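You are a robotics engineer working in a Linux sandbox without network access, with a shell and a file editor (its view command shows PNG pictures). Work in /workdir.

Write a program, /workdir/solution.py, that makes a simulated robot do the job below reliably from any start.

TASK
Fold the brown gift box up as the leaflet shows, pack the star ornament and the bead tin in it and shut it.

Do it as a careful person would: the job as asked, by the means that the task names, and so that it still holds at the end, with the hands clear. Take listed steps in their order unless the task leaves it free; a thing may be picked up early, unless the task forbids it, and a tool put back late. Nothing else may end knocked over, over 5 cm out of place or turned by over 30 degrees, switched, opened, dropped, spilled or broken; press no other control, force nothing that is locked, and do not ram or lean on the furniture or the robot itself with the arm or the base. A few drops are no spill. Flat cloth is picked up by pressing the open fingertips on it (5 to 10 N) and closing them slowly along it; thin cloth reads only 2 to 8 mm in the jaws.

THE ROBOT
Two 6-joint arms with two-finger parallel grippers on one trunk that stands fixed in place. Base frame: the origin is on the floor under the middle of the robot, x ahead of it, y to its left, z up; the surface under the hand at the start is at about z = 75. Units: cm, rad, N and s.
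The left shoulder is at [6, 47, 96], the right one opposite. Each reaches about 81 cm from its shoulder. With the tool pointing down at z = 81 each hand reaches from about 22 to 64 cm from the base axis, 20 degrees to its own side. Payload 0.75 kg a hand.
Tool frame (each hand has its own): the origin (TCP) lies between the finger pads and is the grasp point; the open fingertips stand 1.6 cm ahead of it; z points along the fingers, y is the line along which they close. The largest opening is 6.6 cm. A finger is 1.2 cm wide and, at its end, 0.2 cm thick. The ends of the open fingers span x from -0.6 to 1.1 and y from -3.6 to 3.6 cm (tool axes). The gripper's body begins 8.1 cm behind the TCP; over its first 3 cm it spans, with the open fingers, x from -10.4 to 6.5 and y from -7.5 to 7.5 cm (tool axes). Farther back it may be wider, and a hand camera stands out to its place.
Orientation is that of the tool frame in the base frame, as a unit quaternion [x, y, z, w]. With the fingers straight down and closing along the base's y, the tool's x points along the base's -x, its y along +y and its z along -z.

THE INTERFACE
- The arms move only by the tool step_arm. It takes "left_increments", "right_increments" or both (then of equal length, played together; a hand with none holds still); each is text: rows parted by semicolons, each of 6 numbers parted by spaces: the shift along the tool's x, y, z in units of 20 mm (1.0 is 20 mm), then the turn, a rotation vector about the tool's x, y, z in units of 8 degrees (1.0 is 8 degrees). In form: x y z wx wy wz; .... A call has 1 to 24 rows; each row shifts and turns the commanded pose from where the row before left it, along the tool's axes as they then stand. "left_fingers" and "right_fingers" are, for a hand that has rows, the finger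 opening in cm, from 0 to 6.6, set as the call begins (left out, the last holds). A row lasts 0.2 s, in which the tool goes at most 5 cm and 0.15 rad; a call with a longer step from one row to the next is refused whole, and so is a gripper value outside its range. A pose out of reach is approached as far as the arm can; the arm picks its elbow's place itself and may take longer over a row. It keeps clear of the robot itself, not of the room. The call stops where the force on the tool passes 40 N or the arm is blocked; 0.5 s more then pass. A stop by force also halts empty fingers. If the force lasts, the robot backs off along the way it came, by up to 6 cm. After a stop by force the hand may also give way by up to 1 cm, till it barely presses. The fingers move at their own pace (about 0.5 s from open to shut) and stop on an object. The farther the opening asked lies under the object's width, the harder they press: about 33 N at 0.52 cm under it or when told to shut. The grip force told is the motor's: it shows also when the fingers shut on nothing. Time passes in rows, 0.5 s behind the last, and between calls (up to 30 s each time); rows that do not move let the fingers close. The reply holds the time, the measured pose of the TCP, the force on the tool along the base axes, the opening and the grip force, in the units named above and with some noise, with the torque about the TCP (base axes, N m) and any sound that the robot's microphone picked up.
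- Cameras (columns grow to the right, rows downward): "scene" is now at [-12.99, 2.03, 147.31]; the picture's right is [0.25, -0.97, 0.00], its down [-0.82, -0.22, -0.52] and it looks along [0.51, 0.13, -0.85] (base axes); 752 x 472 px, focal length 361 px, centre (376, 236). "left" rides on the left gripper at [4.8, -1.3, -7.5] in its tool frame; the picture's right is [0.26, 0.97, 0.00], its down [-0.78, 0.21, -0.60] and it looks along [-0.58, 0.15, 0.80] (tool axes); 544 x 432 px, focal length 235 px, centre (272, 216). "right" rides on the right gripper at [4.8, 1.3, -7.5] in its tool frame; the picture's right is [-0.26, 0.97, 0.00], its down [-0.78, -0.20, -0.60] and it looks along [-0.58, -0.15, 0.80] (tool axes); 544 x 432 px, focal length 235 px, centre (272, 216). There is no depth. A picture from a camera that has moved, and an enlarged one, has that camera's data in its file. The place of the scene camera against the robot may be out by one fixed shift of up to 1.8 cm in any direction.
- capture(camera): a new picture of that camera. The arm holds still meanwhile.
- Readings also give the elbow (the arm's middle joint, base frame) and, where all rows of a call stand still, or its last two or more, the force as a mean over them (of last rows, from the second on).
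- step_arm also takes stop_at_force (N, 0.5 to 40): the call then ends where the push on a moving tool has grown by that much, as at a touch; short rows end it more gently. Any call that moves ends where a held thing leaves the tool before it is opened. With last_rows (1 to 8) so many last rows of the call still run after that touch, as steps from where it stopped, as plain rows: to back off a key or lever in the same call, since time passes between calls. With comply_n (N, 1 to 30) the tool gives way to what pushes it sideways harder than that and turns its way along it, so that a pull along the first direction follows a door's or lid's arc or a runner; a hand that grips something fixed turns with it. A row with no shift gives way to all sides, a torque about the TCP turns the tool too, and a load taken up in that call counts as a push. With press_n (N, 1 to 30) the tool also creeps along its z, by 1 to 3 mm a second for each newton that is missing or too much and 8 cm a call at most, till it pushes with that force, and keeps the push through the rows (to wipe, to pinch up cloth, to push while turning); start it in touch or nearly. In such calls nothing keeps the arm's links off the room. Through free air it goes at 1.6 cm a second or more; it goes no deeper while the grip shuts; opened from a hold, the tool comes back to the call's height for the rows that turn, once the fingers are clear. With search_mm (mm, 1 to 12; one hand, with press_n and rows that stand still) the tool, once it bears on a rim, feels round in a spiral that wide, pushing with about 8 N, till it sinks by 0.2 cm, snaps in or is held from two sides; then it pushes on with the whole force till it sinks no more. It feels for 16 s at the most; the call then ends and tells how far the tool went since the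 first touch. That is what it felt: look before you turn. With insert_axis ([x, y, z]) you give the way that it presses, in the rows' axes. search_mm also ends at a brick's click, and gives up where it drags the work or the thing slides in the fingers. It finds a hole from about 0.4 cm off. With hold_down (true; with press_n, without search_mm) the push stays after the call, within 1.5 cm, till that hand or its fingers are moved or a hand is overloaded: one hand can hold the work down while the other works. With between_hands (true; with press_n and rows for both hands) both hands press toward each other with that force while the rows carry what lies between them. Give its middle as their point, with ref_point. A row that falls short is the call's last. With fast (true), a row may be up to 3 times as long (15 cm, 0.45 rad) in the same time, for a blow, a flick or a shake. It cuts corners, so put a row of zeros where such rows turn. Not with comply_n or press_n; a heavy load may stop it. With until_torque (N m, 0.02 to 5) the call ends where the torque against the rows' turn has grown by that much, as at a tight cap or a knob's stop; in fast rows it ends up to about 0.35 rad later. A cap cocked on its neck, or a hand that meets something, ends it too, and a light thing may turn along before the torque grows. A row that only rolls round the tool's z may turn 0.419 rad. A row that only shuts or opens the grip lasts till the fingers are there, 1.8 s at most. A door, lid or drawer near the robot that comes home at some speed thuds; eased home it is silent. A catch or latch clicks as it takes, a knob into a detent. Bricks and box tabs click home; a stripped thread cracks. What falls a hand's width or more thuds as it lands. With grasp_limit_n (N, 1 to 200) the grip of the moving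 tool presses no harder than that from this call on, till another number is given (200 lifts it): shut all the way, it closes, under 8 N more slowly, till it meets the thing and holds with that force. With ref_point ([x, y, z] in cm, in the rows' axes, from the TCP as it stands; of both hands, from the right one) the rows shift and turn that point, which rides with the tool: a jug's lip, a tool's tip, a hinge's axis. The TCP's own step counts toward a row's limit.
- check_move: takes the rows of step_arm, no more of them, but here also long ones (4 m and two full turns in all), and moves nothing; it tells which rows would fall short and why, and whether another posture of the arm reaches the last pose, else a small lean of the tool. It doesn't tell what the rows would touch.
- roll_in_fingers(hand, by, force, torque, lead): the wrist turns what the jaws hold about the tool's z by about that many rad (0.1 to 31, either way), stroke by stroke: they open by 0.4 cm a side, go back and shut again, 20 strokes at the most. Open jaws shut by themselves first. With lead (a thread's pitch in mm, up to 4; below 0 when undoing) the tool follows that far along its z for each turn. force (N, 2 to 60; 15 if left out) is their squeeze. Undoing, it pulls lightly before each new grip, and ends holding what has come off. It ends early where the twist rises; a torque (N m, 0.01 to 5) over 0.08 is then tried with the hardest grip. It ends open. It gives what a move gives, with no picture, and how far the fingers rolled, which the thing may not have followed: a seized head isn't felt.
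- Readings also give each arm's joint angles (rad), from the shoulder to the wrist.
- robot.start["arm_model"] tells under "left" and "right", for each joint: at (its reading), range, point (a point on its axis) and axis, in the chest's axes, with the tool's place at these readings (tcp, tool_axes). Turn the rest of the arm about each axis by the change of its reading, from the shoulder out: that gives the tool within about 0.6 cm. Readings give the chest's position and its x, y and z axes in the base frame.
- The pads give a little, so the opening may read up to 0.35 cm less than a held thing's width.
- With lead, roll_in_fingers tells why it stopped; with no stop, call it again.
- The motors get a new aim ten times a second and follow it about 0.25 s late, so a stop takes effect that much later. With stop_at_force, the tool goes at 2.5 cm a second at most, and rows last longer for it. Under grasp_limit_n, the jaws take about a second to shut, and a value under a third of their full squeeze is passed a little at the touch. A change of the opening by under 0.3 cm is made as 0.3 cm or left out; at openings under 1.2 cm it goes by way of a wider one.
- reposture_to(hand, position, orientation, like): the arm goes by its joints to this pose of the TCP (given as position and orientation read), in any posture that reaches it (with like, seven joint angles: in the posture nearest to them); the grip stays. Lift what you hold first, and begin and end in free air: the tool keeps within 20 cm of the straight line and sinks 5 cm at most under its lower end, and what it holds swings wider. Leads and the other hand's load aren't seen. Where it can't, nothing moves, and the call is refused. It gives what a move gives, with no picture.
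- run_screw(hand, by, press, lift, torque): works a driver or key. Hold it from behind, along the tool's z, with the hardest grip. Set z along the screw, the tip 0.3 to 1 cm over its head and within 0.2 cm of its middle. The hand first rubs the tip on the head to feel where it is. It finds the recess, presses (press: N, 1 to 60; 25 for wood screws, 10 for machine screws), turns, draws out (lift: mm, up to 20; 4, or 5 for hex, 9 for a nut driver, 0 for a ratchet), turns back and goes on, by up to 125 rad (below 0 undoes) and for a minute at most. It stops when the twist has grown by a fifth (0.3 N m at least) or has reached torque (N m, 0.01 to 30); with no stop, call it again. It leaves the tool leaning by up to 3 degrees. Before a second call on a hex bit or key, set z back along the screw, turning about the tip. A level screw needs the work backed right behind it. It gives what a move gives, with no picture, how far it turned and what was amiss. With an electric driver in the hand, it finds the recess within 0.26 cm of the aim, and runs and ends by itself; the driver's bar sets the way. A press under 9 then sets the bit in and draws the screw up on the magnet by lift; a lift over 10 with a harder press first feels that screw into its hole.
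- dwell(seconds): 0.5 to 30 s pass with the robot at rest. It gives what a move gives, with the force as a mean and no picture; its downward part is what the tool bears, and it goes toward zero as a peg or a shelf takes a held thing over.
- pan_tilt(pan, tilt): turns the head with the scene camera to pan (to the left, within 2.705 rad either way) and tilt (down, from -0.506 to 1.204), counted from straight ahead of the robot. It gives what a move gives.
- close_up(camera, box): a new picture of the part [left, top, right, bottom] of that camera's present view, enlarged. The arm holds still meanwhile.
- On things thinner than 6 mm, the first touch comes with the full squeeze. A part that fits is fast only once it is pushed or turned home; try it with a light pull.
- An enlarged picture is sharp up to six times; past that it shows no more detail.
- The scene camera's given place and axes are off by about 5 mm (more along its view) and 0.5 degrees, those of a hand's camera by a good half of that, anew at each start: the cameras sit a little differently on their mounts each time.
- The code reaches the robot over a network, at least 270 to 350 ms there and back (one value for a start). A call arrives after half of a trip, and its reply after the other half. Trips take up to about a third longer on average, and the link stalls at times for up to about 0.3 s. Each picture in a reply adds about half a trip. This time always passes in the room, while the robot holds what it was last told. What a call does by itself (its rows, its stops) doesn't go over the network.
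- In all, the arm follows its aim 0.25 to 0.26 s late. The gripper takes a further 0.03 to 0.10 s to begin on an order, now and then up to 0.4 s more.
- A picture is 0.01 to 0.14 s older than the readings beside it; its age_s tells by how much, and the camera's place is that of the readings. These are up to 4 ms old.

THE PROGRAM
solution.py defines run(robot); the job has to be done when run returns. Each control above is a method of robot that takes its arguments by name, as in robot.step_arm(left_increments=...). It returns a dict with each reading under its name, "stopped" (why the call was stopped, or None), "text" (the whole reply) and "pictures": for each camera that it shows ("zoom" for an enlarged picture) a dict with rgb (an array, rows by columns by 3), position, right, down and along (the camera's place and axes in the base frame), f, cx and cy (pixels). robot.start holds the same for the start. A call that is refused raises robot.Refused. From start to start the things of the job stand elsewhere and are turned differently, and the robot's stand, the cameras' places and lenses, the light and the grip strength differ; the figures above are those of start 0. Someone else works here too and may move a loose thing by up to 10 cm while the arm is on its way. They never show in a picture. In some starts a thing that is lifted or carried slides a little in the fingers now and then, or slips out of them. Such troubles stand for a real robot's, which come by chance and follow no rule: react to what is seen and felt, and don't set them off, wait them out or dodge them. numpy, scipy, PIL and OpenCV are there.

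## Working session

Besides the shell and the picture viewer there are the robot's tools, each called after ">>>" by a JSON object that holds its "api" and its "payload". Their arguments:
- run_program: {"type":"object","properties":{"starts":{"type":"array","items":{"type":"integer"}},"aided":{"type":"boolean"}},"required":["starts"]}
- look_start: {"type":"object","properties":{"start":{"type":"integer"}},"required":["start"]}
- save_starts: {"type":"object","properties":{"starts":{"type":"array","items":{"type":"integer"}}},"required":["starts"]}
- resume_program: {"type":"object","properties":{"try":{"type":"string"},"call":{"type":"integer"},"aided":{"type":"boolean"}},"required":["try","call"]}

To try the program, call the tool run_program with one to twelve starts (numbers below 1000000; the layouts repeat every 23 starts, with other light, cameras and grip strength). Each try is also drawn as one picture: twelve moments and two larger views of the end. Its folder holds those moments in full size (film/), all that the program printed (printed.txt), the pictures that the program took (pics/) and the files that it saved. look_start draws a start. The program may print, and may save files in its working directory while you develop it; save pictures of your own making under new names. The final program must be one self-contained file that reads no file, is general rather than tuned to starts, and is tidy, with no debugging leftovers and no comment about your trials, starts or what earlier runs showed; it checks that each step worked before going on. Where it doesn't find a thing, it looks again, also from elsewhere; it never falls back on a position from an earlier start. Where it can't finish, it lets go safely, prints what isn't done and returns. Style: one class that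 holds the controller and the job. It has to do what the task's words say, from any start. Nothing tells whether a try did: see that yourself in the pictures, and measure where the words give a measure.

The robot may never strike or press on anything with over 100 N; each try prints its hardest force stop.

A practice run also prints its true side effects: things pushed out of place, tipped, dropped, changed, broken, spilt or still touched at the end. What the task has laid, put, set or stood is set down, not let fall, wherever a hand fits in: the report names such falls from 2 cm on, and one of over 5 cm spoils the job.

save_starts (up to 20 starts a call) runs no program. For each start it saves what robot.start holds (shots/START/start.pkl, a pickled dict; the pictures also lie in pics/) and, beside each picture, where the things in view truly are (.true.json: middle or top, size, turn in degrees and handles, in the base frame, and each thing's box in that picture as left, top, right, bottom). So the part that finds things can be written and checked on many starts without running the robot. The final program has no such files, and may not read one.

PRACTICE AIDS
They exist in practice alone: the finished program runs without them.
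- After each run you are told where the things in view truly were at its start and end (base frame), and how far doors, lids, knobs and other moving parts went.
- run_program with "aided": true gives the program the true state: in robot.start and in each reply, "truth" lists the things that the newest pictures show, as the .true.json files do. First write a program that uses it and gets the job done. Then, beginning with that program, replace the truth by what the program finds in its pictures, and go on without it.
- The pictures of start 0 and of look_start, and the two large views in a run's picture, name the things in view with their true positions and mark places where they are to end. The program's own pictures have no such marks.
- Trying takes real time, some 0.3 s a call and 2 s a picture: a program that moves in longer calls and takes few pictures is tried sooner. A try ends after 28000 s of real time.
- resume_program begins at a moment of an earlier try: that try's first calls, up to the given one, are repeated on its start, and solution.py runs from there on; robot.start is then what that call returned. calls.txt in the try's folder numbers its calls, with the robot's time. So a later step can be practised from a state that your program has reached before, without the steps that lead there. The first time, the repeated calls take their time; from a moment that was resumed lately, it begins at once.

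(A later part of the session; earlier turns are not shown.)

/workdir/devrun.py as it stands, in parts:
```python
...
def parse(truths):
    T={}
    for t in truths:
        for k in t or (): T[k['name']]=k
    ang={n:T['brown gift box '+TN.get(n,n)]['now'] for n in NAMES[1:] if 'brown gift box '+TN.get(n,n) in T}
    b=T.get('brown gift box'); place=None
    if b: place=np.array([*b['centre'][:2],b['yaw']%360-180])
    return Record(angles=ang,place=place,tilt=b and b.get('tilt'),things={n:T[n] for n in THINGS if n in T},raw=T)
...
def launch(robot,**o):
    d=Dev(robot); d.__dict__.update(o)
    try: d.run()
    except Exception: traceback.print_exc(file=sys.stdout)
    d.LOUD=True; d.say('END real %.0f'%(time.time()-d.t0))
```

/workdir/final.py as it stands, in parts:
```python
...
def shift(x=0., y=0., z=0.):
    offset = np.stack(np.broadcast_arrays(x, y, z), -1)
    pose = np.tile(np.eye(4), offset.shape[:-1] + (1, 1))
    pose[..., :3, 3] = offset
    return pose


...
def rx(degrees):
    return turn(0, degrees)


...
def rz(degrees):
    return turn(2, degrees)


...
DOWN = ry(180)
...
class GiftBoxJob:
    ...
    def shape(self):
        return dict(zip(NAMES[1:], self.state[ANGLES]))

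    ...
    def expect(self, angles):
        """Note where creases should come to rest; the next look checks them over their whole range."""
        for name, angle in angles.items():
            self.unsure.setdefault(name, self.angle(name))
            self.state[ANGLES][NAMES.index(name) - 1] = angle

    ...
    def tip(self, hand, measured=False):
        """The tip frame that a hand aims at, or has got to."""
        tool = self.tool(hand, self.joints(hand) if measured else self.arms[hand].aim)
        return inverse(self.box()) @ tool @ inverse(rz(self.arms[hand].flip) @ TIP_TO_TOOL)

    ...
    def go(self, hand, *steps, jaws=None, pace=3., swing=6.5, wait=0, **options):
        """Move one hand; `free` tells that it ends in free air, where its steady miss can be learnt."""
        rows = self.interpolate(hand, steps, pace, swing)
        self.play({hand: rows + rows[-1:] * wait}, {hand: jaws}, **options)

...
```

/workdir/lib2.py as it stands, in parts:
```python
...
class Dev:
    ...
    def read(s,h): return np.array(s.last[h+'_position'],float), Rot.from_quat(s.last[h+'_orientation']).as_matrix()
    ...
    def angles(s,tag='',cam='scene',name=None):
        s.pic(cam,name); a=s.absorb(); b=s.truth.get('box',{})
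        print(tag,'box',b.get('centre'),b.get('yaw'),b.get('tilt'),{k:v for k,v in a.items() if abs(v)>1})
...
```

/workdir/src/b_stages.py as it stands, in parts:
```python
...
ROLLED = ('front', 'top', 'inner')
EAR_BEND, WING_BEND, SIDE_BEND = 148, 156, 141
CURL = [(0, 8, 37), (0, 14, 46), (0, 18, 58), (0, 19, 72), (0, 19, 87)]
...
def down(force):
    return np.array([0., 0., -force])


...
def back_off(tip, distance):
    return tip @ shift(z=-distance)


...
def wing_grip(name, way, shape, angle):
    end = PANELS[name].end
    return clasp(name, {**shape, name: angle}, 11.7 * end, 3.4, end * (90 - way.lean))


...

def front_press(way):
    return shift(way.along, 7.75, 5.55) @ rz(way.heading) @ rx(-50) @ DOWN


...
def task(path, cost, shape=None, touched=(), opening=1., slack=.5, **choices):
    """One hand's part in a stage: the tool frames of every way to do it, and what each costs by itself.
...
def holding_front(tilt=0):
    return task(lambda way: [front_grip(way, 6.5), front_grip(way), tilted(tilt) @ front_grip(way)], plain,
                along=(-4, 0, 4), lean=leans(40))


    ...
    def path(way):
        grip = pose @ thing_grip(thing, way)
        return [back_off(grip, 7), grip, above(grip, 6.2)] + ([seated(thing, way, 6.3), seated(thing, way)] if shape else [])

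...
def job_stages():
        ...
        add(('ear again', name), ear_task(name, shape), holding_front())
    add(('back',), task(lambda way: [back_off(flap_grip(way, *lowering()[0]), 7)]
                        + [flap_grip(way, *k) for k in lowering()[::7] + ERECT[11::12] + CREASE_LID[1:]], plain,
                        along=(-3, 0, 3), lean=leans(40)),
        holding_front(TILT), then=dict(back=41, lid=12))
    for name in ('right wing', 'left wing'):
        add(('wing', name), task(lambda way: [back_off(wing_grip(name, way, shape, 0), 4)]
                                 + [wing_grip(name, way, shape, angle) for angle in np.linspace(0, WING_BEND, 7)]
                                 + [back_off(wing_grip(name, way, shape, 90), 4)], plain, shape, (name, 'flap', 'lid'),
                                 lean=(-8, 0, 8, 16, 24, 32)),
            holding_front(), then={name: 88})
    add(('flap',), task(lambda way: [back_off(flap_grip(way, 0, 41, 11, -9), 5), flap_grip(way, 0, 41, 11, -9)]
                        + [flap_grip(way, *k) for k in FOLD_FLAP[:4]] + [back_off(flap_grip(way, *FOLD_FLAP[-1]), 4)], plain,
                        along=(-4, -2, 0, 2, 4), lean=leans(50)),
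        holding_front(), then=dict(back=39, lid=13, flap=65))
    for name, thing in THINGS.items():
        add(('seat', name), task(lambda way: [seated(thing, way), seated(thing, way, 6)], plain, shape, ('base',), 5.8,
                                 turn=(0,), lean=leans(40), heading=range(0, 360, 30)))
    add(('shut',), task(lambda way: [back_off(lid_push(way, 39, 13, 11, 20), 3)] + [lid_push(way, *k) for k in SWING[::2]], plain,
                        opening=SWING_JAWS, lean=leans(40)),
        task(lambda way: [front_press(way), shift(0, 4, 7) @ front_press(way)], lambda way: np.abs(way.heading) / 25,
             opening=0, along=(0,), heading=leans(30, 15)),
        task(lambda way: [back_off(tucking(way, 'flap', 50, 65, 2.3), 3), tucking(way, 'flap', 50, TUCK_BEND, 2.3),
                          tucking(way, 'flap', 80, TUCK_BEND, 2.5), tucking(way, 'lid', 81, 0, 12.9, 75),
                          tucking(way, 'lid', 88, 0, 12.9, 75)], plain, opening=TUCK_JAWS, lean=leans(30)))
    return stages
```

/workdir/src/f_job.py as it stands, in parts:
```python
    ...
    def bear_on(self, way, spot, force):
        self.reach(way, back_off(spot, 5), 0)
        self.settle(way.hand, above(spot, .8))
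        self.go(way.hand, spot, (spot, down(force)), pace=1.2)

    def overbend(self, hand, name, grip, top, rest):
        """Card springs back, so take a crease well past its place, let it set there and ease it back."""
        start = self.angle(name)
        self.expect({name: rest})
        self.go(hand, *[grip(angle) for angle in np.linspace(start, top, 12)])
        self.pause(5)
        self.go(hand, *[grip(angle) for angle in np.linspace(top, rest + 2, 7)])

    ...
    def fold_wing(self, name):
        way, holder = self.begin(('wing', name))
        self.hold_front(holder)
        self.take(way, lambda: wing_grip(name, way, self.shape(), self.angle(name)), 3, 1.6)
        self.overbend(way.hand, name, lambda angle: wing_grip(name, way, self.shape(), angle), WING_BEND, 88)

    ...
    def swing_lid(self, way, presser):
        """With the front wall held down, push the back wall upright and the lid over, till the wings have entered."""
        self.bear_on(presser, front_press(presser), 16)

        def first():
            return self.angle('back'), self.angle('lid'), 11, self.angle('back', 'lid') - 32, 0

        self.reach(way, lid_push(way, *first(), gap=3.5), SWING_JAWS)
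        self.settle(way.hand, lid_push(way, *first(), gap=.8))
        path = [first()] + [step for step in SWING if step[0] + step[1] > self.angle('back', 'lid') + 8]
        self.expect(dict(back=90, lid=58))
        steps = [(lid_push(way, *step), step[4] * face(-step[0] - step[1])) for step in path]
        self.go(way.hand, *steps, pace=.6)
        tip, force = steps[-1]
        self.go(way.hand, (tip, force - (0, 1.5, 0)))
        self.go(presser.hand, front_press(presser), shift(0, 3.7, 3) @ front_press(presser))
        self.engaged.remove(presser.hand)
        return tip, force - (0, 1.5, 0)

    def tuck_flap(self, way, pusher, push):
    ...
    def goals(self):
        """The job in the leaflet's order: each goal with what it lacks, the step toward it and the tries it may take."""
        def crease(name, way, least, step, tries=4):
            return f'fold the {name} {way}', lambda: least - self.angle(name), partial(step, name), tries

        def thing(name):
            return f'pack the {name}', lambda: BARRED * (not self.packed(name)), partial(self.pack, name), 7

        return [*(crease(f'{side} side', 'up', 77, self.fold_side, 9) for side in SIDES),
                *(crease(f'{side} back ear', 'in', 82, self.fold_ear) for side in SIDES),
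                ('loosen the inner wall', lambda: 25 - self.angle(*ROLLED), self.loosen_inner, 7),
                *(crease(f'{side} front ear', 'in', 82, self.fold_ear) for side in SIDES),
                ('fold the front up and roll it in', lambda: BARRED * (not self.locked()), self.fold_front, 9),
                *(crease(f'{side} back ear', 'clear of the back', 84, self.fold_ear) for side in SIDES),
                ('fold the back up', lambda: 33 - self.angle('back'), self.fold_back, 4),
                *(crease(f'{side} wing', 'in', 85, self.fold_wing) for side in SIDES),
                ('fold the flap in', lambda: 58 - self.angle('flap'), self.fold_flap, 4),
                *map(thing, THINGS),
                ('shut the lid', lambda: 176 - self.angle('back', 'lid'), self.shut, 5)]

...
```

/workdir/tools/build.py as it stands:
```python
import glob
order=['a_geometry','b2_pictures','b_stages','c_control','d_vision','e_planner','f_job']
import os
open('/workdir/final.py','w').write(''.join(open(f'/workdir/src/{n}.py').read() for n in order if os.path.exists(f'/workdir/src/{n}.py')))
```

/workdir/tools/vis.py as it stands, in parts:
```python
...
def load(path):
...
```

```bash
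cd /workdir; grep -vE "move|TEXT" runs/064_start0/log.txt | head -60 | cut -c1-220
```

```text
[314 725s] GOAL fold the front up and roll it in lack 20 real 36
[314 725s] BEGIN roll [35.6 -1.5  9.1] cost 1.9 ['left 5 20 0', 'right 0 0', 'right -6 7.6 4 225 135 0']
[317 760s] fit 43 rs 0s true [35.6 -1.6  9. ] perr [0.  0.1 0.1]  | inner=44(+7) Rw=1(+3) Lw=1(-3)
[321 766s] peek 1 go [35.5 -1.6  9. ] 0 Rs=79 | r op 6.44 tip [ 0.18 -8.25  5.19] miss [ 0.2 -0.2 -0.1] F [ 2  1 14]
[323 768s] peek 2 go [35.5 -1.6  9. ] 0 Rs=82 Rb=84 Ls=82 Lb=84 | r op 5.93 tip [ 0.13 -8.36  4.93] miss [ 0.1 -0.4 -0.1] F [ 1 -1 16]
[325 770s] peek 3 go [35.5 -1.6  9. ] 0 Rs=85 Ls=85 | r op 5.38 tip [ 0.1  -8.23  4.72] miss [ 0.1 -0.5 -0.1] F [ 1 -1 16]
[327 771s] peek 4 go [35.5 -1.6  9. ] 0 Rb=88 Lb=88 | r op 5.38 tip [ 0.08 -7.98  4.71] miss [ 0.1 -0.3  0.1] F [ 1 -2 17]
[329 773s] peek 5 go [35.5 -1.6  9. ] 0 Rs=90 Ls=90 | r op 4.56 tip [ 0.09 -8.01  4.27] miss [ 0.1 -0.3 -0.1] F [ 2 -1 14]
[331 775s] peek 6 go [35.5 -1.6  9. ] 0 Rs=92 Rf=88 Ls=92 Lf=88 | r op 4.21 tip [ 0.01 -8.06  4.07] miss [ 0.  -0.2 -0.1] F [ 1  0 14]
[333 781s] fit 44 l 0s true [35.5 -1.6  9. ] perr [ 0.2 -0.2 -0.1]  | inner=44(+6) Rs=92(+0) Ls=92(+1)
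[339 787s] peek 7 go [35.5 -1.6  9. ] 0 front=55 top=3 inner=55 | r op 4.21 tip [-0.04 -7.77  4.07] miss [-0.  -0.2 -0.1] F [ 2 -1 14] l op 5.58 tip [ 5.2  12.91  6.03] miss [ 0.2 -0.1 -0.2] F [-2  2  2]
[341 790s] peek 8 go [35.5 -1.6  9. ] 0 front=71 inner=62 | r op 4.21 tip [-0.04 -7.77  4.07] miss [-0.  -0.2 -0.1] F [ 1 -1 14] l op 5.58 tip [5.05 9.93 6.38] miss [ 0.  -0.1 -0.2] F [-2  2  2]
[343 793s] peek 9 go [35.5 -1.6  9. ] 0 front=84 top=6 inner=71 | r op 4.21 tip [-0.04 -7.77  4.07] miss [-0.  -0.2 -0.1] F [ 1 -1 14] l op 5.58 tip [5.14 8.02 5.79] miss [ 0.1  0.  -0.4] F [-3  4  1]
[345 795s] peek 10 go [35.5 -1.6  9. ] 0 front=88 top=8 inner=84 | r op 4.21 tip [-0.04 -7.77  4.07] miss [-0.  -0.2 -0.1] F [ 0 -1 13] l op 5.62 tip [5.11 7.42 4.96] miss [ 0.1  0.2 -0.4] F [-2  3  0]
[347 798s] peek 11 go [35.5 -1.6  9. ] 0 front=90 top=11 inner=100 | r op 4.21 tip [-0.05 -7.77  4.07] miss [-0.  -0.2 -0.1] F [ 1  0 13] l op 5.30 tip [5.14 7.35 4.05] miss [ 0.1  0.2 -0.5] F [-2  4  3]
[349 800s] peek 12 go [35.5 -1.6  9. ] 0 inner=119 | r op 4.21 tip [-0.04 -7.77  4.07] miss [-0.  -0.2 -0.1] F [ 1 -1 14] l op 3.16 tip [5.2  6.97 3.49] miss [ 0.2  0.4 -0.4] F [-5  9  5]
[351 802s] peek 13 go [35.6 -1.9  9. ] 0 top=9 inner=129 Rb=90 Lb=90 | r op 4.21 tip [-0.07 -7.77  4.07] miss [-0.  -0.2 -0.1] F [ 0 -1 14] l op 2.57 tip [5.28 6.89 3.4 ] miss [ 0.3 -0.1  0.3] F [-3  6  9]
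[354 806s] peek 14 go [35.7 -2.   8. ] 0 inner=139 Rb=92 Lb=94 | r op 4.25 tip [ 0.03 -7.61  4.14] miss [ 0.1 -0.1 -0. ] F [3 2 2] l op 2.15 tip [5.19 7.   3.22] miss [ 0.2 -0.3  0.6] F [ 0  3 13]
[355 806s] peek 15 go [35.7 -2.   8. ] 0  | r op 4.25 tip [ 0.03 -7.61  4.14] miss [ 0.1 -0.1 -0. ] F [3 2 2] l op 2.15 tip [5.19 7.   3.22] miss [ 0.2 -0.3  0.6] F [ 0  3 13]
[357 809s] peek 16 go [35.7 -2.1  9. ] 0 top=16 Rf=90 Lf=90 | r op 4.29 tip [ 0.04 -7.63  4.15] miss [ 0.1 -0.1 -0. ] F [3 2 2] l op 1.76 tip [5.21 7.01 3.17] miss [ 0.2 -0.4  0.9] F [ 1  1 16]
[359 811s] peek 17 go [35.7 -2.1  9. ] 0 top=28 inner=134 | r op 4.25 tip [ 0.04 -7.64  4.15] miss [ 0.1 -0.1 -0. ] F [1 1 1] l op 1.40 tip [5.18 7.15 3.14] miss [ 0.2 -0.7  1.2] F [ 1 -2 10]
[361 813s] peek 18 go [35.7 -2.1  9. ] 0 top=42 inner=129 | r op 4.25 tip [ 0.04 -7.66  4.15] miss [ 0.1 -0.1 -0. ] F [1 2 1] l op 1.05 tip [5.2  7.33 3.16] miss [ 0.2 -0.6  1.2] F [0 0 7]
[364 818s] fit 45 r 0s true [35.9 -2.2  9. ] perr [-0.   0.3 -0.2] TILT1 | front=91(+2) top=56(-2) inner=123(-1) Rs=92(+0) Rf=90(-4) Ls=91(+2) Lf=90(-3) Lw=1(-3)
[368 823s] peek 19 go [35.9 -2.3  9. ] 1  | l op 0.78 tip [5.16 7.46 3.1 ] miss [ 0.3 -0.5  1.1] F [-1  3  6] r op 0.00 tip [-5.68  7.55  5.75] miss [ 0.3 -0.1  0.3] F [ 2  3 17]
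[370 825s] peek 20 go [35.9 -2.3  9. ] 0 top=60 inner=120 | l op 0.86 tip [5.17 7.4  3.06] miss [ 0.3 -0.5  1.4] F [-4  5 19] r op 0.00 tip [-5.65  7.43  5.75] miss [ 0.4 -0.2  0.4] F [ 2  2 17]
[372 828s] peek 21 go [35.9 -2.3  9. ] 0 top=80 inner=101 Ls=89 | l op 0.90 tip [5.19 7.33 2.86] miss [ 0.3 -0.6  1.2] F [-1  1 19] r op 0.00 tip [-5.65  7.32  5.54] miss [ 0.4 -0.3  0.1] F [ 0  0 22]
[374 830s] peek 22 go [35.9 -2.3  9. ] 0  | l op 0.90 tip [5.21 7.31 2.84] miss [ 0.3 -0.6  1.2] F [-1  2 18] r op 0.00 tip [-5.64  7.31  5.51] miss [ 0.4 -0.3  0.1] F [ 1  4 30]
[376 834s] peek 23 go [35.9 -2.3  9. ] 0 top=87 inner=93 | l op 2.50 tip [5.16 7.32 2.88] miss [ 0.3 -0.6  1.2] F [0 1 0] r op 0.00 tip [-5.67  7.26  5.44] miss [ 0.3 -0.3  0. ] F [ 1  2 28]
[385 853s] fit 46 slr 5s true [36.6 -1.9  6. ] perr [0.  0.1 0.2]  | front=90(-0) top=86(-3) inner=93(+7) Rs=91(-1) Rf=90(-4) Rw=1(+3) Ls=89(+1) REPAIRED
[385 853s] GOAL fold the back up lack 33 real 106
[385 853s] BEGIN back [36.6 -1.9  6. ] cost 2.7 ['right 3 30 180', 'left 0 20 0']
[388 864s] fit 47 ls 0s true [36.6 -1.9  6. ] perr [ 0.  -0.   0.1]  | 
[414 927s] fit 48 slr 4s true [36.6 -1.9  7. ] perr [ 0.  -0.  -0.7]  | back=40(+1) lid=16(-1) flap=-0(+1)
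[414 927s] GOAL fold the right wing in lack 82 real 147
[414 927s] BEGIN wing right wing [36.6 -1.9  6.3] cost 0.3 ['right 0 180', 'left 0 0 0']
[417 937s] fit 49 ls 0s true [36.6 -1.9  7. ] perr [ 0.  -0.  -0.8]  | 
[423 946s] fit 50 r 0s true [36.6 -1.7  7. ] perr [-0.1 -0.2 -0.4]  | 
[437 983s] fit 51 slr 0s true [36.7 -1.5  6. ] perr [ 0.1 -0.   0.1]  | flap=-11(+11) Rb=87(+3) Rw=84(-1) REPAIRED
[437 983s] GOAL fold the left wing in lack 84 real 178
[441 991s] fit 52 ls 0s true [36.7 -1.5  6. ] perr [ 0.   0.  -0.1]  | 
[448 1002s] haul left [36.7 -1.5  5.9] -> [35.5  2.5 -0. ]
[452 1010s] fit 53 sl 0s true [35.5  2.4  1. ] perr [ 0.1 -0.  -0.8]  | 
[452 1010s] BEGIN wing left wing [35.6  2.4  0.2] cost 0.4 ['right 0 180', 'left 0 0 0']
[455 1015s] fit 54 ls 0s true [35.5  2.4  1. ] perr [ 0.1  0.  -0.8]  | 
[463 1027s] fit 55 r 0s true [35.5  2.6  1. ] perr [ 0.1  0.  -0.8]  | 
[480 1068s] fit 56 slr 0s true [35.5  2.6  1. ] perr [ 0.1 -0.1 -0.8]  | flap=-11(+3) Lw=86(+2)
[480 1068s] GOAL fold the flap in lack 67 real 223
[480 1068s] BEGIN flap [35.6  2.5  0.2] cost 0.9 ['right 4 10 180', 'left 0 0 0']
[483 1074s] fit 57 ls 0s true [35.5  2.6  1. ] perr [ 0.1 -0.1 -0.8]  | 
[491 1086s] fit 58 r 0s true [35.5  2.7  1. ] perr [-0.1 -0.1 -0.2]  | 
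[507 1120s] fit 59 slr 4s true [35.8  2.8  2. ] perr [ 0.  -0.1 -0.8]  | lid=14(+2) flap=65(+0) Lw=86(+3)
[507 1120s] GOAL pack the star ornament lack 20 real 250
[509 1120s] thing 1 star ornament scene (array([ 35.4,  19.7, -20. ]), np.float64(75.6), 0.83) ([35.1, 19.7, 76.4], -58.0, 0)
[509 1120s] BEGIN seat star ornament [35.8  2.7  1.2] cost 0.1 ['left 0 0 330 0']
[512 1130s] fit 60 ls 0s true [35.8  2.8  2. ] perr [ 0.  -0.1 -0.8]  | 
[512 1130s] thing 2 star ornament left (array([ 35.4,  19.9, -24. ]), np.float64(75.6), 1.0) ([35.1, 19.7, 76.4], -58.0, 0)
[517 1136s] thing 3 star ornament left (array([ 35.3,  19.9, -24. ]), np.float64(75.6), 1.0) ([35.1, 19.7, 76.4], -58.0, 0)
[533 1160s] thing 4 star ornament left (array([32.5,  2.5, 41.2]), 75.3, 1.0) ([32.3, 2.4, 76.1], -65.0, 0)
[536 1166s] fit 61 sl 0s true [35.8  2.8  2. ] perr [-0.  -0.1 -0.7]  | Lw=86(+3)
[536 1166s] GOAL pack the bead tin lack 20 real 269
```

```bash
cd /workdir; python - <<'E'
import re
def sub(path,a,b,n=1):
    s=open(path).read(); assert s.count(a)>=1,(path,a); open(path,'w').write(s.replace(a,b) if n==0 else s.replace(a,b,n))
B='src/b_stages.py'; F='src/f_job.py'
sub(B,'EAR_BEND, WING_BEND, SIDE_BEND = 148, 156, 141','EAR_BEND, WING_BEND, SIDE_BEND = 148, 158, 141')
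sub(B,'11.7 * end, 3.4, end * (90 - way.lean))','11.5 * end, 3.25, end * (90 - way.lean))')
sub(B,"""[back_off(wing_grip(name, way, shape, 90), 4)], plain, shape, (name, 'flap', 'lid'),
                                 lean=(-8, 0, 8, 16, 24, 32)),
            holding_front(), then={name: 88})""","""[back_off(wing_grip(name, way, shape, 90), 4)], lambda way: np.abs(way.lean - 24) / 12,
                                 shape, (name, 'flap', 'lid'), lean=(14, 19, 24, 30, 36)),
            holding_front(), then={name: 90})""")
sub(B,"""def front_press(way):
    return shift(way.along, 7.75, 5.55) @ rz(way.heading) @ rx(-50) @ DOWN""","""def front_press(way, lean=50):
    return shift(way.along, 7.65, 5.55) @ rz(way.heading) @ rx(-lean) @ DOWN""")
sub(B,"""task(lambda way: [front_press(way), shift(0, 4, 7) @ front_press(way)], lambda""","""task(lambda way: [front_press(way, 15), front_press(way), shift(0, 4, 7) @ front_press(way)], lambda""")
sub(F,"""        self.overbend(way.hand, name, lambda angle: wing_grip(name, way, self.shape(), angle), WING_BEND, 88)""","""        self.expect(dict(flap=-10))
        self.overbend(way.hand, name, lambda angle: wing_grip(name, way, self.shape(), angle), WING_BEND, 90)""")
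sub(F,"""        self.bear_on(presser, front_press(presser), 16)
""","""        self.bear_on(presser, front_press(presser, 15), 28)
        self.go(presser.hand, (front_press(presser, 15), down(16)), (front_press(presser), down(16)), swing=4)
""")
sub(F,"""        tip, force = steps[-1]
        self.go(way.hand, (tip, force - (0, 1.5, 0)))
""","""        tip, force = steps[-1]
        if (self.tip(way.hand, measured=True) - tip)[2, 3] > .7:
            self.go(way.hand, *[tip for tip, _ in steps[::-1]], pace=1.2)
            raise RuntimeError('a wing has caught on a side')
        self.go(way.hand, (tip, force - (0, 1.5, 0)))
""")
sub(F,"crease(f'{side} wing', 'in', 85,","crease(f'{side} wing', 'in', 89,")
E
python tools/build.py
cat > solution.py <<'E'
import sys; sys.path.insert(0,'/workdir')
from devrun import launch
def run(robot): launch(robot,REPAIR=False,DETAIL=('wing','shut!'),TRIES=2,resume='/workdir/runs/064_start0/ck414.pkl')
E
(V=1 python tools/dry.py 0 | tail -14)
```

```text
   ('curl',) [48.5 -2.  15. ] cost 0.2 best 0.1 ['left 0.0 0.0 0.0']
   haul left [48.5 -2.  15. ] -> [36.5 -3.5 22.5]
   ('push',) [36.5 -3.5 22.5] cost 1.7 best 0.2 ['left -4.0 20.0 0.0', 'right 0.0 -4.0 4.0 135.0 45.0 0.0']
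   ('roll',) [36.5 -3.5 22.5] cost 1.8 best 1.9 ['left 5.0 20.0 0.0', 'right 0.0 0.0', 'right -6.0 7.6 4.0 180.0 45.0 0.0']
   ('back',) [36.5 -3.5 22.5] cost 2.0 best 2.1 ['right 3.0 10.0 180.0', 'left 4.0 20.0 0.0']
   ('wing', 'right wing') [36.5 -3.5 22.5] cost 0.4 best 0.0 ['right 24.0 180.0', 'left 0.0 0.0 0.0']
   haul left [36.5 -3.5 22.5] -> [36.5  2.5  7.5]
   ('wing', 'left wing') [36.5  2.5  7.5] cost 0.9 best 0.0 ['right 19.0 180.0', 'left 0.0 0.0 0.0']
   ('flap',) [36.5  2.5  7.5] cost 0.9 best 0.8 ['right 0.0 10.0 180.0', 'left 4.0 0.0 0.0']
   ('seat', 'star ornament') [36.5  2.5  7.5] cost 0.1 best 0.0 ['left 0.0 0.0 330.0 0.0']
   ('seat', 'bead tin') [36.5  2.5  7.5] cost 0.1 best 0.0 ['left 0.0 0.0 330.0 0.0']
   ('shut',) [36.5  2.5  7.5] cost 0.4 best 0.2 ['right 0.0 0.0', 'left 0.0 0.0 0.0', 'left 0.0 0.0']
The box is folded, packed and shut.
 robot time 949 calls 339 pics 86 real 54 hauls 8 worst [(2.0, ('back',)), (1.8, ('roll',)), (1.7, ('push',)), (1.1, ('pinch', 'inner')), (1.1, ('pinch', 'inner'))]
```

>>> {"api": "resume_program", "payload": {"try": "064_start0", "call": 414, "aided": true}}

```text
start 0: the program ran to its end; ended at 1335 s after 198 calls; force stops 2, the hardest at 45 N; side effects: dabber tipped; dabber was pushed out of place; picture: runs/066_start0/film.png
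truly, at the start (base frame, cm): brown gift box middle [42.7, -3.7, 75.1], turned 168.0 degrees; star ornament middle [35.1, 19.8, 76.4], turned -58.0 degrees; brown gift box inside top [42.7, -3.9, 75.3], turned 168.0 degrees; bead tin middle [43.7, 23.2, 76.4], turned -68.0 degrees; brown gift box right back ear middle [30.6, -12.1, 75.1], turned to 0.0 degrees (shut 90.0, open 0.0); ornament board middle [39.5, 21.5, 75.3], turned -68.0 degrees; brown gift box right side middle [32.7, -1.6, 75.1], turned to -0.0 degrees (shut 90.0, open 0.0); brown gift box right front ear middle [35.0, 8.9, 75.1], turned to -0.0 degrees (shut 90.0, open 0.0); brown gift box back wall middle [40.5, -14.2, 75.1], turned to -0.0 degrees (shut 90.0, open 0.0); brown gift box inner wall middle [46.1, 12.4, 75.1], turned to 0.0 degrees (shut 90.0, open 0.0); brown gift box right lid wing middle [29.4, -22.6, 75.1], turned to 0.0 degrees (shut 90.0, open 0.0); brown gift box wall top middle [45.5, 9.6, 75.1], turned to -0.0 degrees (shut 90.0, open 0.0); brown gift box front wall middle [44.9, 6.8, 75.1], turned to -0.0 degrees (shut 90.0, open 0.0); folded yellow t-shirt middle [40.0, 41.5, 78.1], turned -89.0 degrees; brown gift box lid middle [38.4, -24.2, 75.1], turned to 0.0 degrees (shut 90.0, open 0.0); folded red t-shirt middle [41.0, 41.9, 76.0], turned -91.0 degrees
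truly, at the end (base frame, cm): brown gift box middle [39.6, 4.0, 75.1], turned 158.0 degrees; star ornament middle [36.2, 4.6, 76.1], turned -50.0 degrees; brown gift box inside top [39.5, 3.8, 75.3], turned 158.0 degrees; bead tin middle [42.6, 2.1, 76.1], turned -80.0 degrees; folded yellow t-shirt middle [40.0, 41.5, 78.1], turned -89.0 degrees; brown gift box lid flap middle [29.0, -22.4, 81.1], turned to 68.2 degrees (shut 90.0, open 0.0); folded red t-shirt middle [41.0, 41.9, 76.0], turned -91.0 degrees; paint dabber middle [45.2, -35.6, 76.4], turned 143.0 degrees; orange beaker middle [49.0, -41.0, 77.3], turned 90.0 degrees; brown gift box left lid wing middle [38.6, -17.8, 79.1], turned to 90.0 degrees (shut 90.0, open 0.0); brown gift box lid middle [31.9, -15.2, 77.1], turned to 12.5 degrees (shut 90.0, open 0.0); ornament board middle [39.5, 21.6, 75.3], turned -68.0 degrees; brown gift box right lid wing middle [25.2, -12.4, 79.1], turned to 89.8 degrees (shut 90.0, open 0.0); brown gift box wall top middle [42.5, 11.3, 80.3], turned to 76.8 degrees (shut 90.0, open 0.0); brown gift box front wall middle [42.6, 11.6, 77.7], turned to 89.6 degrees (shut 90.0, open 0.0); brown gift box inner wall middle [42.3, 10.9, 77.9], turned to 102.2 degrees (shut 90.0, open 0.0)
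truly, parts that move: brown gift box right back ear turns from 90 (shut) to 0 (open) degrees: 0 at the start, 0 to 87.4 on the way, 86.5 at the end; brown gift box right side turns from 90 (shut) to 0 (open) degrees: -0 at the start, -0 to 90.7 on the way, 90.2 at the end; brown gift box right front ear turns from 90 (shut) to 0 (open) degrees: -0 at the start, -0 to 89.6 on the way, 89.6 at the end; brown gift box back wall turns from 90 (shut) to 0 (open) degrees: -0 at the start, -0 to 46.7 on the way, 1.5 at the end; brown gift box inner wall turns from 90 (shut) to 0 (open) degrees: 0 at the start, 0 to 103.6 on the way, 102.2 at the end; brown gift box right lid wing turns from 90 (shut) to 0 (open) degrees: 0 at the start, 0 to 152.3 on the way, 89.8 at the end; brown gift box wall top turns from 90 (shut) to 0 (open) degrees: -0 at the start, -0 to 82.1 on the way, 76.8 at the end; brown gift box front wall turns from 90 (shut) to 0 (open) degrees: -0 at the start, -0 to 90.5 on the way, 89.6 at the end
Trying to shut the lid: stopped in row 17 (right hand): the force on the tool passed its limit at 45 N (the readings are from after the stop); the commanded pose is now the measured one.
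Trying to shut the lid: stopped in row 11 (right hand): the force on the tool passed its limit at 42 N (the readings are from after the stop); the commanded pose is now the measured one.
Not done: shut the lid
[612 1334s] END real 242
```

```bash
cd /workdir; grep -vE "  move|thing" runs/066_start0/log.txt | cut -c1-280
```

```text
[414 927s] GOAL fold the right wing in lack 86 real 36
[418 965s] fit 49 ls 0s true [36.6 -1.9  7. ] perr [ 0.  -0.  -0.7]  | 
[424 976s] haul left [36.6 -1.9  6.3] -> [ 37.5  -2.  -22.5]
[428 984s] fit 50 sl 0s true [ 37.4  -1.8 -22. ] perr [ 0.1 -0.1 -0. ]  | inner=99(-3)
[428 984s] BEGIN wing right wing [ 37.5  -1.9 -22. ] cost 0.1 ['right 24 0', 'left 0 0 0']
[431 990s] fit 51 ls 0s true [ 37.4  -1.8 -22. ] perr [ 0.1 -0.1 -0.1]  | inner=99(-3) Lb=86(+3)
[440 1005s] fit 52 r 0s true [ 37.5  -1.7 -21. ] perr [-0.1 -0.  -0.8]  | Lb=86(+3)
[450 1027s] peek 24 held [ 37.6  -1.4 -22. ] 0 back=46 lid=7 flap=-31 Rw=152 | l op 0.86 tip [0.34 7.95 2.12] miss [0.2 0.2 0.1] F [0 1 4] r op 0.23 tip [ -4.12 -17.11  14.04] miss [0.  0.7 0.6] F [ 0 -3  3]
[458 1045s] fit 53 slr 2s true [ 37.6  -1.4 -22. ] perr [ 0.  -0.1  0.1]  | inner=101(-4) flap=1(+1) Rw=90(-2) Lb=86(+3)
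[458 1045s] GOAL fold the left wing in lack 88 real 92
[458 1045s] BEGIN wing left wing [ 37.6  -1.5 -21.9] cost 0.6 ['right 30 180', 'left 0 0 0']
[461 1053s] fit 54 ls 0s true [ 37.6  -1.4 -22. ] perr [ 0.1 -0.1  0. ]  | inner=101(-3) Lb=86(+3)
[468 1064s] fit 55 r 0s true [ 37.6  -1.4 -21. ] perr [-0.  -0.1 -1.1]  | 
[476 1084s] peek 25 held [ 37.6  -1.4 -21. ] 1 back=47 lid=6 flap=-44 Lw=153 | l op 0.82 tip [0.14 7.64 2.12] miss [ 0.1 -0.2  0.1] F [-1  0  6] r op 0.23 tip [  4.64 -17.39  14.05] miss [0.5 0.1 0.3] F [ 3  2 -2]
[484 1102s] fit 56 slr 2s true [ 37.6  -1.3 -21. ] perr [ 0.1 -0.1 -0.6]  | flap=-23(+1) Rw=90(-3) Lb=86(+3) Lw=90(+2)
[484 1102s] GOAL fold the flap in lack 80 real 125
[484 1102s] BEGIN flap [ 37.7  -1.4 -21.6] cost 1.5 ['right 0 30 0', 'left 0 0 0']
[487 1110s] fit 57 ls 0s true [ 37.6  -1.3 -21. ] perr [ 0.1 -0.1 -0.6]  | inner=102(-3) Lb=86(+3)
[495 1124s] fit 58 r 0s true [ 37.7  -1.1 -21. ] perr [ 0.4  0.4 -0.7]  | Rw=90(-3) Lb=86(+3)
[510 1158s] fit 59 slr 4s true [ 37.7  -1.1 -21. ] perr [ 0.1 -0.  -0.5]  | inner=104(-3) back=23(-3) lid=15(+3) flap=62(-0) Lb=86(+3)
[510 1158s] GOAL pack the star ornament lack 20 real 157
[512 1158s] BEGIN seat star ornament [ 37.8  -1.1 -21.5] cost 0.0 ['left 0 0 330 0']
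[515 1168s] fit 60 ls 0s true [ 37.7  -1.1 -21. ] perr [ 0.  -0.  -0.4]  | Lb=86(+3)
[540 1205s] fit 61 sl 0s true [ 37.6  -1.  -21. ] perr [ 0.1 -0.1 -0.5]  | back=22(-3) lid=15(+3) Lb=86(+3)
[540 1205s] GOAL pack the bead tin lack 20 real 178
[542 1205s] BEGIN seat bead tin [ 37.7  -1.1 -21.5] cost 0.6 ['left 0 -10 330 0']
[545 1211s] fit 62 ls 0s true [ 37.6  -1.  -21. ] perr [ 0.1 -0.1 -0.5]  | lid=15(+3)
[571 1250s] fit 63 sl 0s true [ 37.5  -0.9 -21. ] perr [ 0.1 -0.1 -0.4]  | back=22(-3) lid=14(+3) Lb=86(+3)
[571 1250s] GOAL shut the lid lack 139 real 197
[571 1250s] BEGIN shut [ 37.6  -1.  -21.4] cost 0.7 ['right 10 0', 'left 0 0 0', 'left 0 0']
[574 1255s] fit 64 ls 0s true [ 37.5  -0.9 -21. ] perr [ 0.1 -0.1 -0.5]  | back=22(-3) Lb=86(+3)
[579 1262s] peek 26 go [ 37.5  -0.9 -21. ] 0  | l op 0.00 tip [-0.13  7.81  5.33] miss [-0.1  0.2 -0.2] F [ 4 -3 30]
[581 1265s] peek 27 go [ 37.5  -0.9 -21. ] 0  | l op 0.00 tip [-0.15  7.82  5.33] miss [-0.1  0.2 -0.2] F [ 1  1 19]
[583 1276s] TEXT stopped in row 17 (right hand): the force on the tool passed its limit at 45 N (the readings are from after th
[583 1276s] TROUBLE shut the lid stopped in row 17 (right hand): the force on the tool passed its limit at 45 N (the readings are from after the stop); the commanded pose is now the measured one @ ['shut', 'swing_lid', 'reach', 'travel', 'play', 'play', 'send', 'send']
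[591 1292s] fit 65 s 0s true [ 38.5   2.1 -21. ] perr [ 0.1 -0.  -0.4]  | back=11(+8) lid=15(+3) flap=65(-3)
[591 1292s] GOAL shut the lid lack 138 real 219
[591 1292s] BEGIN shut [ 38.6   2.1 -21.4] cost 1.0 ['right 20 0', 'left 0 0 0', 'left 0 0']
[594 1298s] fit 66 ls 0s true [ 38.5   2.1 -21. ] perr [ 0.1 -0.  -0.7]  | back=11(+7) lid=15(+3) flap=65(-3) Lb=86(+4) Lw=90(+3)
[600 1305s] peek 28 go [ 38.5   2.1 -21. ] 0 top=78 | l op 0.00 tip [-0.02  7.58  5.31] miss [-0.  -0.1 -0.2] F [ 4 -1 27]
[602 1309s] peek 29 go [ 38.5   2.1 -21. ] 0  | l op 0.00 tip [-0.04  7.65  5.32] miss [-0.  -0.  -0.2] F [ 1  1 16]
[604 1318s] TEXT stopped in row 11 (right hand): the force on the tool passed its limit at 42 N (the readings are from after th
[604 1318s] TROUBLE shut the lid stopped in row 11 (right hand): the force on the tool passed its limit at 42 N (the readings are from after the stop); the commanded pose is now the measured one @ ['shut', 'swing_lid', 'reach', 'travel', 'play', 'play', 'send', 'send']
[612 1334s] fit 67 s 0s true [ 39.6   4.  -22. ] perr [ 0.1 -0.1 -0.3]  | lid=12(+5) flap=68(-6) Lw=90(+3)
[612 1334s] END real 242
```

View /workdir/runs/066_start0/film.png

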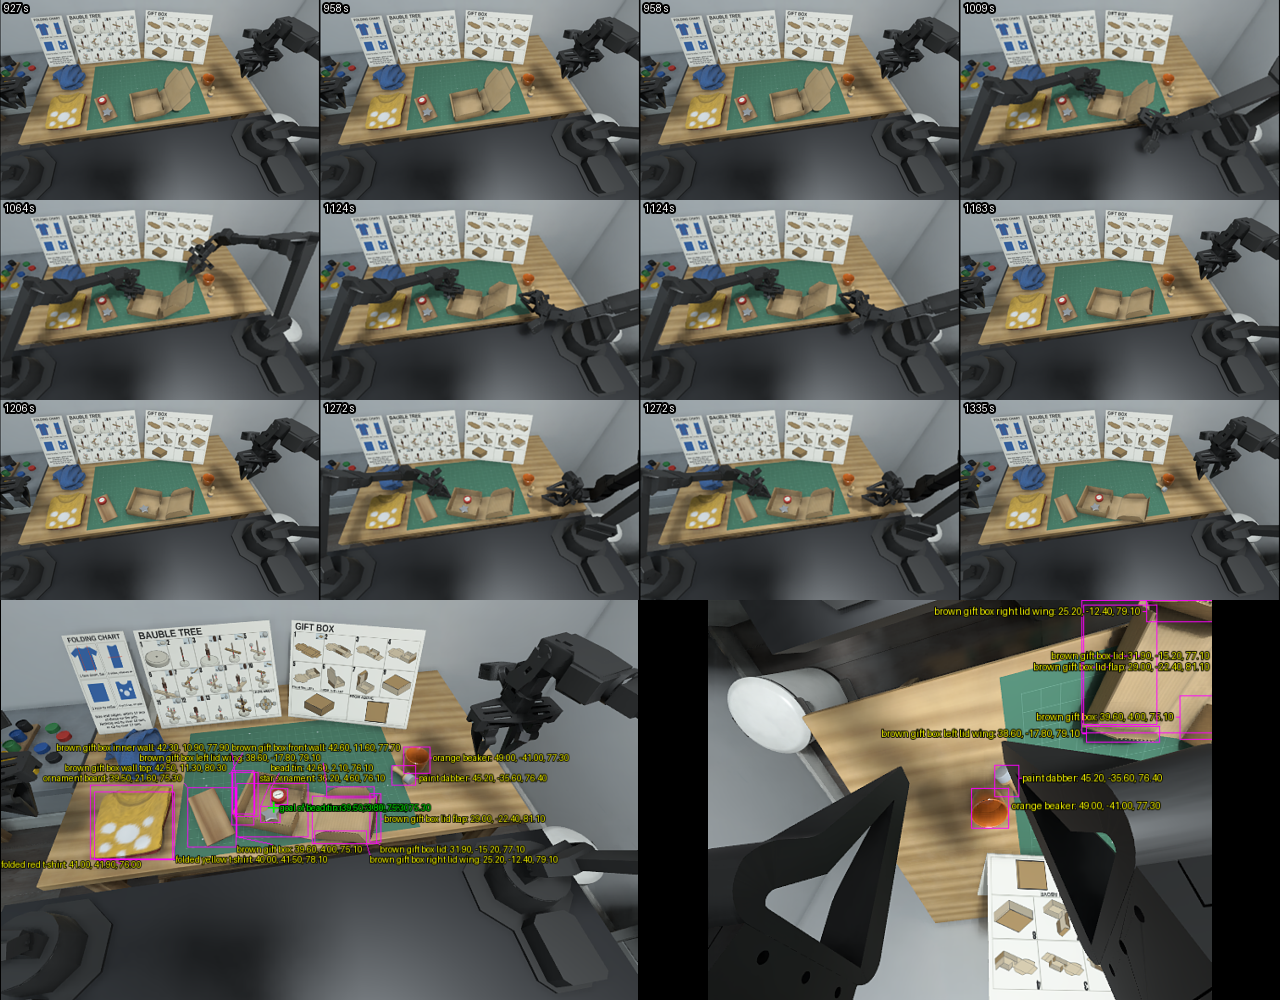

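```bash
cd /workdir; awk '/GOAL fold the flap/,/GOAL pack the star/' runs/066_start0/log.txt | cut -c1-250; echo; awk '/GOAL fold the flap/,/GOAL pack the star/' runs/064_start0/log.txt | cut -c1-250; sed -n '495,511p' runs/066_start0/calls.txt | cut -c1-150; ls runs/066_start0 runs/066_start0/pics | head -70
```

```text
[484 1102s] GOAL fold the flap in lack 80 real 125
[484 1102s] BEGIN flap [ 37.7  -1.4 -21.6] cost 1.5 ['right 0 30 0', 'left 0 0 0']
[487 1110s] fit 57 ls 0s true [ 37.6  -1.3 -21. ] perr [ 0.1 -0.1 -0.6]  | inner=102(-3) Lb=86(+3)
[489 1113s]   move l op 2.54 tip [0.1  8.14 6.1 ] miss [ 0.1  0.3 -0.2] F [ 5 -3 -1]
[490 1114s]   move l op 2.54 tip [-0.22  7.68  6.15] miss [-0.2 -0.1 -0.2] F [ 4 -2 -1]
[491 1115s]   move l op 2.54 tip [0.08 7.83 6.56] miss [0.1 0.  0.3] F [ 1  0 -2]
[492 1117s]   move l op 2.54 tip [0.09 7.83 2.19] miss [0.1 0.  0.2] F [ 1 -1  1]
[493 1118s]   move l op 0.82 tip [0.08 7.79 2.12] miss [ 0.1 -0.   0.1] F [ 2 -1  5]
[495 1124s] fit 58 r 0s true [ 37.7  -1.1 -21. ] perr [ 0.4  0.4 -0.7]  | Rw=90(-3) Lb=86(+3)
[497 1126s]   move l op 0.82 tip [-0.05  7.06  2.12] miss [ 0.1 -0.   0.1] F [1 0 4] r op 2.96 tip [ -1.56 -25.39  17.56] miss [-0.   0.1  0.1] F [-1 -2  0]
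[498 1128s]   move l op 0.82 tip [-0.05  7.06  2.12] miss [ 0.1 -0.   0.1] F [ 2 -1  4] r op 2.96 tip [ -0.14 -22.81  16.64] miss [-0.1  0.4  0.4] F [-1 -1  1]
[499 1130s]   move l op 0.82 tip [-0.05  7.06  2.12] miss [ 0.1 -0.   0.1] F [ 2 -1  5] r op 0.20 tip [ -0.1  -22.78  16.68] miss [-0.1  0.4  0.5] F [ 0 -1  1]
[500 1135s]   move l op 0.82 tip [-0.07  7.07  2.12] miss [ 0.1 -0.   0.1] F [ 1 -1  4] r op 0.20 tip [ -0.26 -23.05  12.54] miss [-0.3  0.6  0.5] F [ 0 -7  4]
[502 1141s]   move l op 0.82 tip [-0.06  7.13  2.14] miss [0.1 0.  0.1] F [0 1 4] r op 0.20 tip [ -0.27 -19.85  17.18] miss [-0.3  0.5  0.2] F [ 1 -2  0]
[510 1158s] fit 59 slr 4s true [ 37.7  -1.1 -21. ] perr [ 0.1 -0.  -0.5]  | inner=104(-3) back=23(-3) lid=15(+3) flap=62(-0) Lb=86(+3)
[510 1158s] GOAL pack the star ornament lack 20 real 157

[480 1068s] GOAL fold the flap in lack 67 real 223
[480 1068s] BEGIN flap [35.6  2.5  0.2] cost 0.9 ['right 4 10 180', 'left 0 0 0']
[483 1074s] fit 57 ls 0s true [35.5  2.6  1. ] perr [ 0.1 -0.1 -0.8]  | 
[485 1077s]   move l op 2.54 tip [0.25 8.09 6.14] miss [ 0.2  0.3 -0.2] F [ 4 -4 -2]
[486 1078s]   move l op 2.54 tip [-0.23  7.74  6.21] miss [-0.2 -0.1 -0.1] F [ 3 -3 -1]
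[487 1079s]   move l op 2.54 tip [0.16 7.84 6.49] miss [0.2 0.  0.2] F [ 0  0 -2]
[488 1080s]   move l op 2.54 tip [0.19 7.86 1.98] miss [ 0.2  0.  -0. ] F [ 0 -1  0]
[489 1082s]   move l op 0.82 tip [0.21 7.85 1.94] miss [ 0.2  0.  -0.1] F [-1  1  5]
[491 1086s] fit 58 r 0s true [35.5  2.7  1. ] perr [-0.1 -0.1 -0.2]  | 
[493 1089s]   move l op 0.82 tip [0.46 7.74 1.94] miss [ 0.2  0.  -0.1] F [0 1 6] r op 2.96 tip [ -4.29 -26.1   17.82] miss [ 0.2 -0.1  0. ] F [-2  0  0]
[494 1090s]   move l op 0.82 tip [0.46 7.74 1.94] miss [ 0.2  0.  -0.1] F [0 1 5] r op 2.96 tip [ -4.51 -25.96  18.01] miss [0.  0.1 0.2] F [ 2  1 -2]
[495 1091s]   move l op 0.82 tip [0.46 7.74 1.94] miss [ 0.2  0.  -0.1] F [-1  0  5] r op 2.96 tip [ -4.68 -25.99  17.73] miss [-0.1  0.  -0.1] F [-2  0  1]
[496 1092s]   move l op 0.82 tip [0.47 7.74 1.94] miss [ 0.2  0.  -0.1] F [0 0 5] r op 2.96 tip [ -4.17 -23.74  15.81] miss [-0.2 -0.1 -0.1] F [-3 -1  1]
[497 1094s]   move l op 0.82 tip [0.47 7.74 1.94] miss [ 0.2  0.  -0.1] F [-1  1  6] r op 0.20 tip [ -4.05 -23.67  15.75] miss [-0.1 -0.  -0.2] F [-2 -2  1]
[498 1099s]   move l op 0.82 tip [0.55 7.8  1.92] miss [ 0.3  0.1 -0.1] F [0 0 6] r op 0.20 tip [ -3.39 -23.04  12.23] miss [0.6 0.6 0.2] F [-5 -5  3]
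[500 1105s]   move l op 0.82 tip [0.58 7.83 1.92] miss [ 0.3  0.1 -0.1] F [0 1 6] r op 0.20 tip [ -3.3  -20.11  17.  ] miss [ 0.7  0.3 -0. ] F [-2 -1 -1]
[507 1120s] fit 59 slr 4s true [35.8  2.8  2. ] perr [ 0.  -0.1 -0.8]  | lid=14(+2) flap=65(+0) Lw=86(+3)
[507 1120s] GOAL pack the star ornament lack 20 real 250
495 1124.2 s capture
496 1125.4 s step_arm
497 1126.4 s step_arm
498 1127.9 s step_arm
499 1129.6 s step_arm
500 1134.6 s step_arm
501 1139.4 s dwell
502 1141.2 s step_arm
503 1143.0 s step_arm
504 1144.7 s step_arm
505 1145.0 s capture
506 1145.5 s capture
507 1151.1 s step_arm
508 1156.8 s step_arm
509 1158.2 s step_arm
510 1158.6 s close_up
511 1163.2 s capture
runs/066_start0:
calls.txt
ck414.pkl
ck458.pkl
ck484.pkl
ck510.pkl
ck540.pkl
ck571.pkl
ck591.pkl
film
film.png
fit049.pkl
fit050.pkl
fit051.pkl
fit052.pkl
fit053.pkl
fit054.pkl
fit055.pkl
fit056.pkl
fit057.pkl
fit058.pkl
fit059.pkl
fit060.pkl
fit061.pkl
fit062.pkl
fit063.pkl
fit064.pkl
fit065.pkl
fit066.pkl
fit067.pkl
log.txt
p024.png
p025.png
p026.png
p027.png
p028.png
p029.png
pics
printed.txt
solution.py
t01.png
t02.png
t03.png
t04.png
t05.png
t06.png
t07.png
t08.png

runs/066_start0/pics:
466_zoom.json
466_zoom.png
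467_scene.json
467_scene.png
469_left.json
469_left.png
470_zoom.json
470_zoom.png
478_left.json
478_left.png
480_zoom.json
480_zoom.png
482_left.json
482_left.png
483_zoom.json
483_zoom.png
492_right.json
492_right.png
503_right.json
503_right.png
```

```bash
cd /workdir; K=0.8 python tools/vis.py 066 59; python - <<'E'
import sys; sys.path.insert(0,'/workdir/tools'); sys.path.insert(0,'/workdir')
from vis import *
r=pickle.load(open('/workdir/runs/066_start0/fit059.pkl','rb'))
for v in r['views']:
    T=parse([v['truth']]); print(v['camera'],{k:x for k,x in T.angles.items() if k in('back','lid','flap')})
E
```

```text
59 [ 0.1 -0.  -0.5] inner=104(+3) back=23(-3) lid=15(+3) flap=62(-0) Lb=86(+3) 4.3s
scene {'back': 22.8, 'lid': 14.8, 'flap': 61.5}
left {'lid': 14.8, 'flap': 61.5}
right {'lid': 14.8, 'flap': 61.5}
```

View /workdir/m.png

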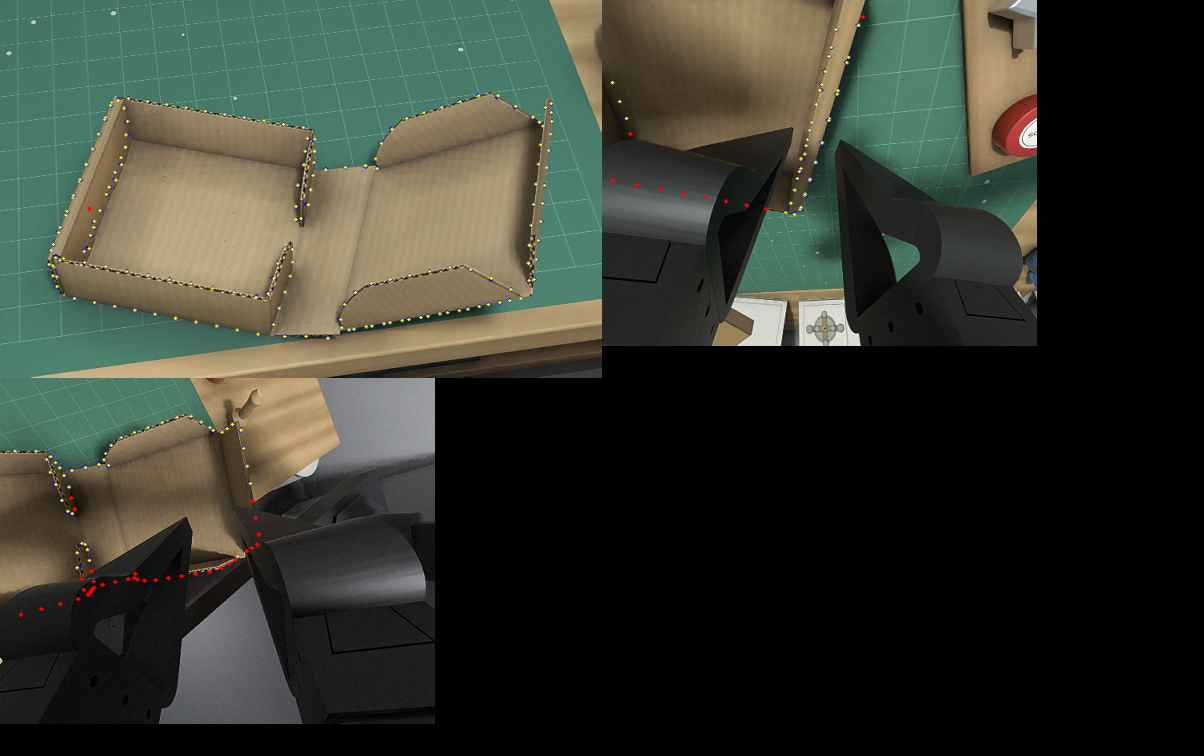

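```bash
cd /workdir; awk '/BEGIN roll/,0' runs/063_start0/log.txt | cut -c1-230 | sed -n '1,3p;16,34p'
```

```text
awk: fatal: cannot open file `runs/063_start0/log.txt' for reading: No such file or directory
```

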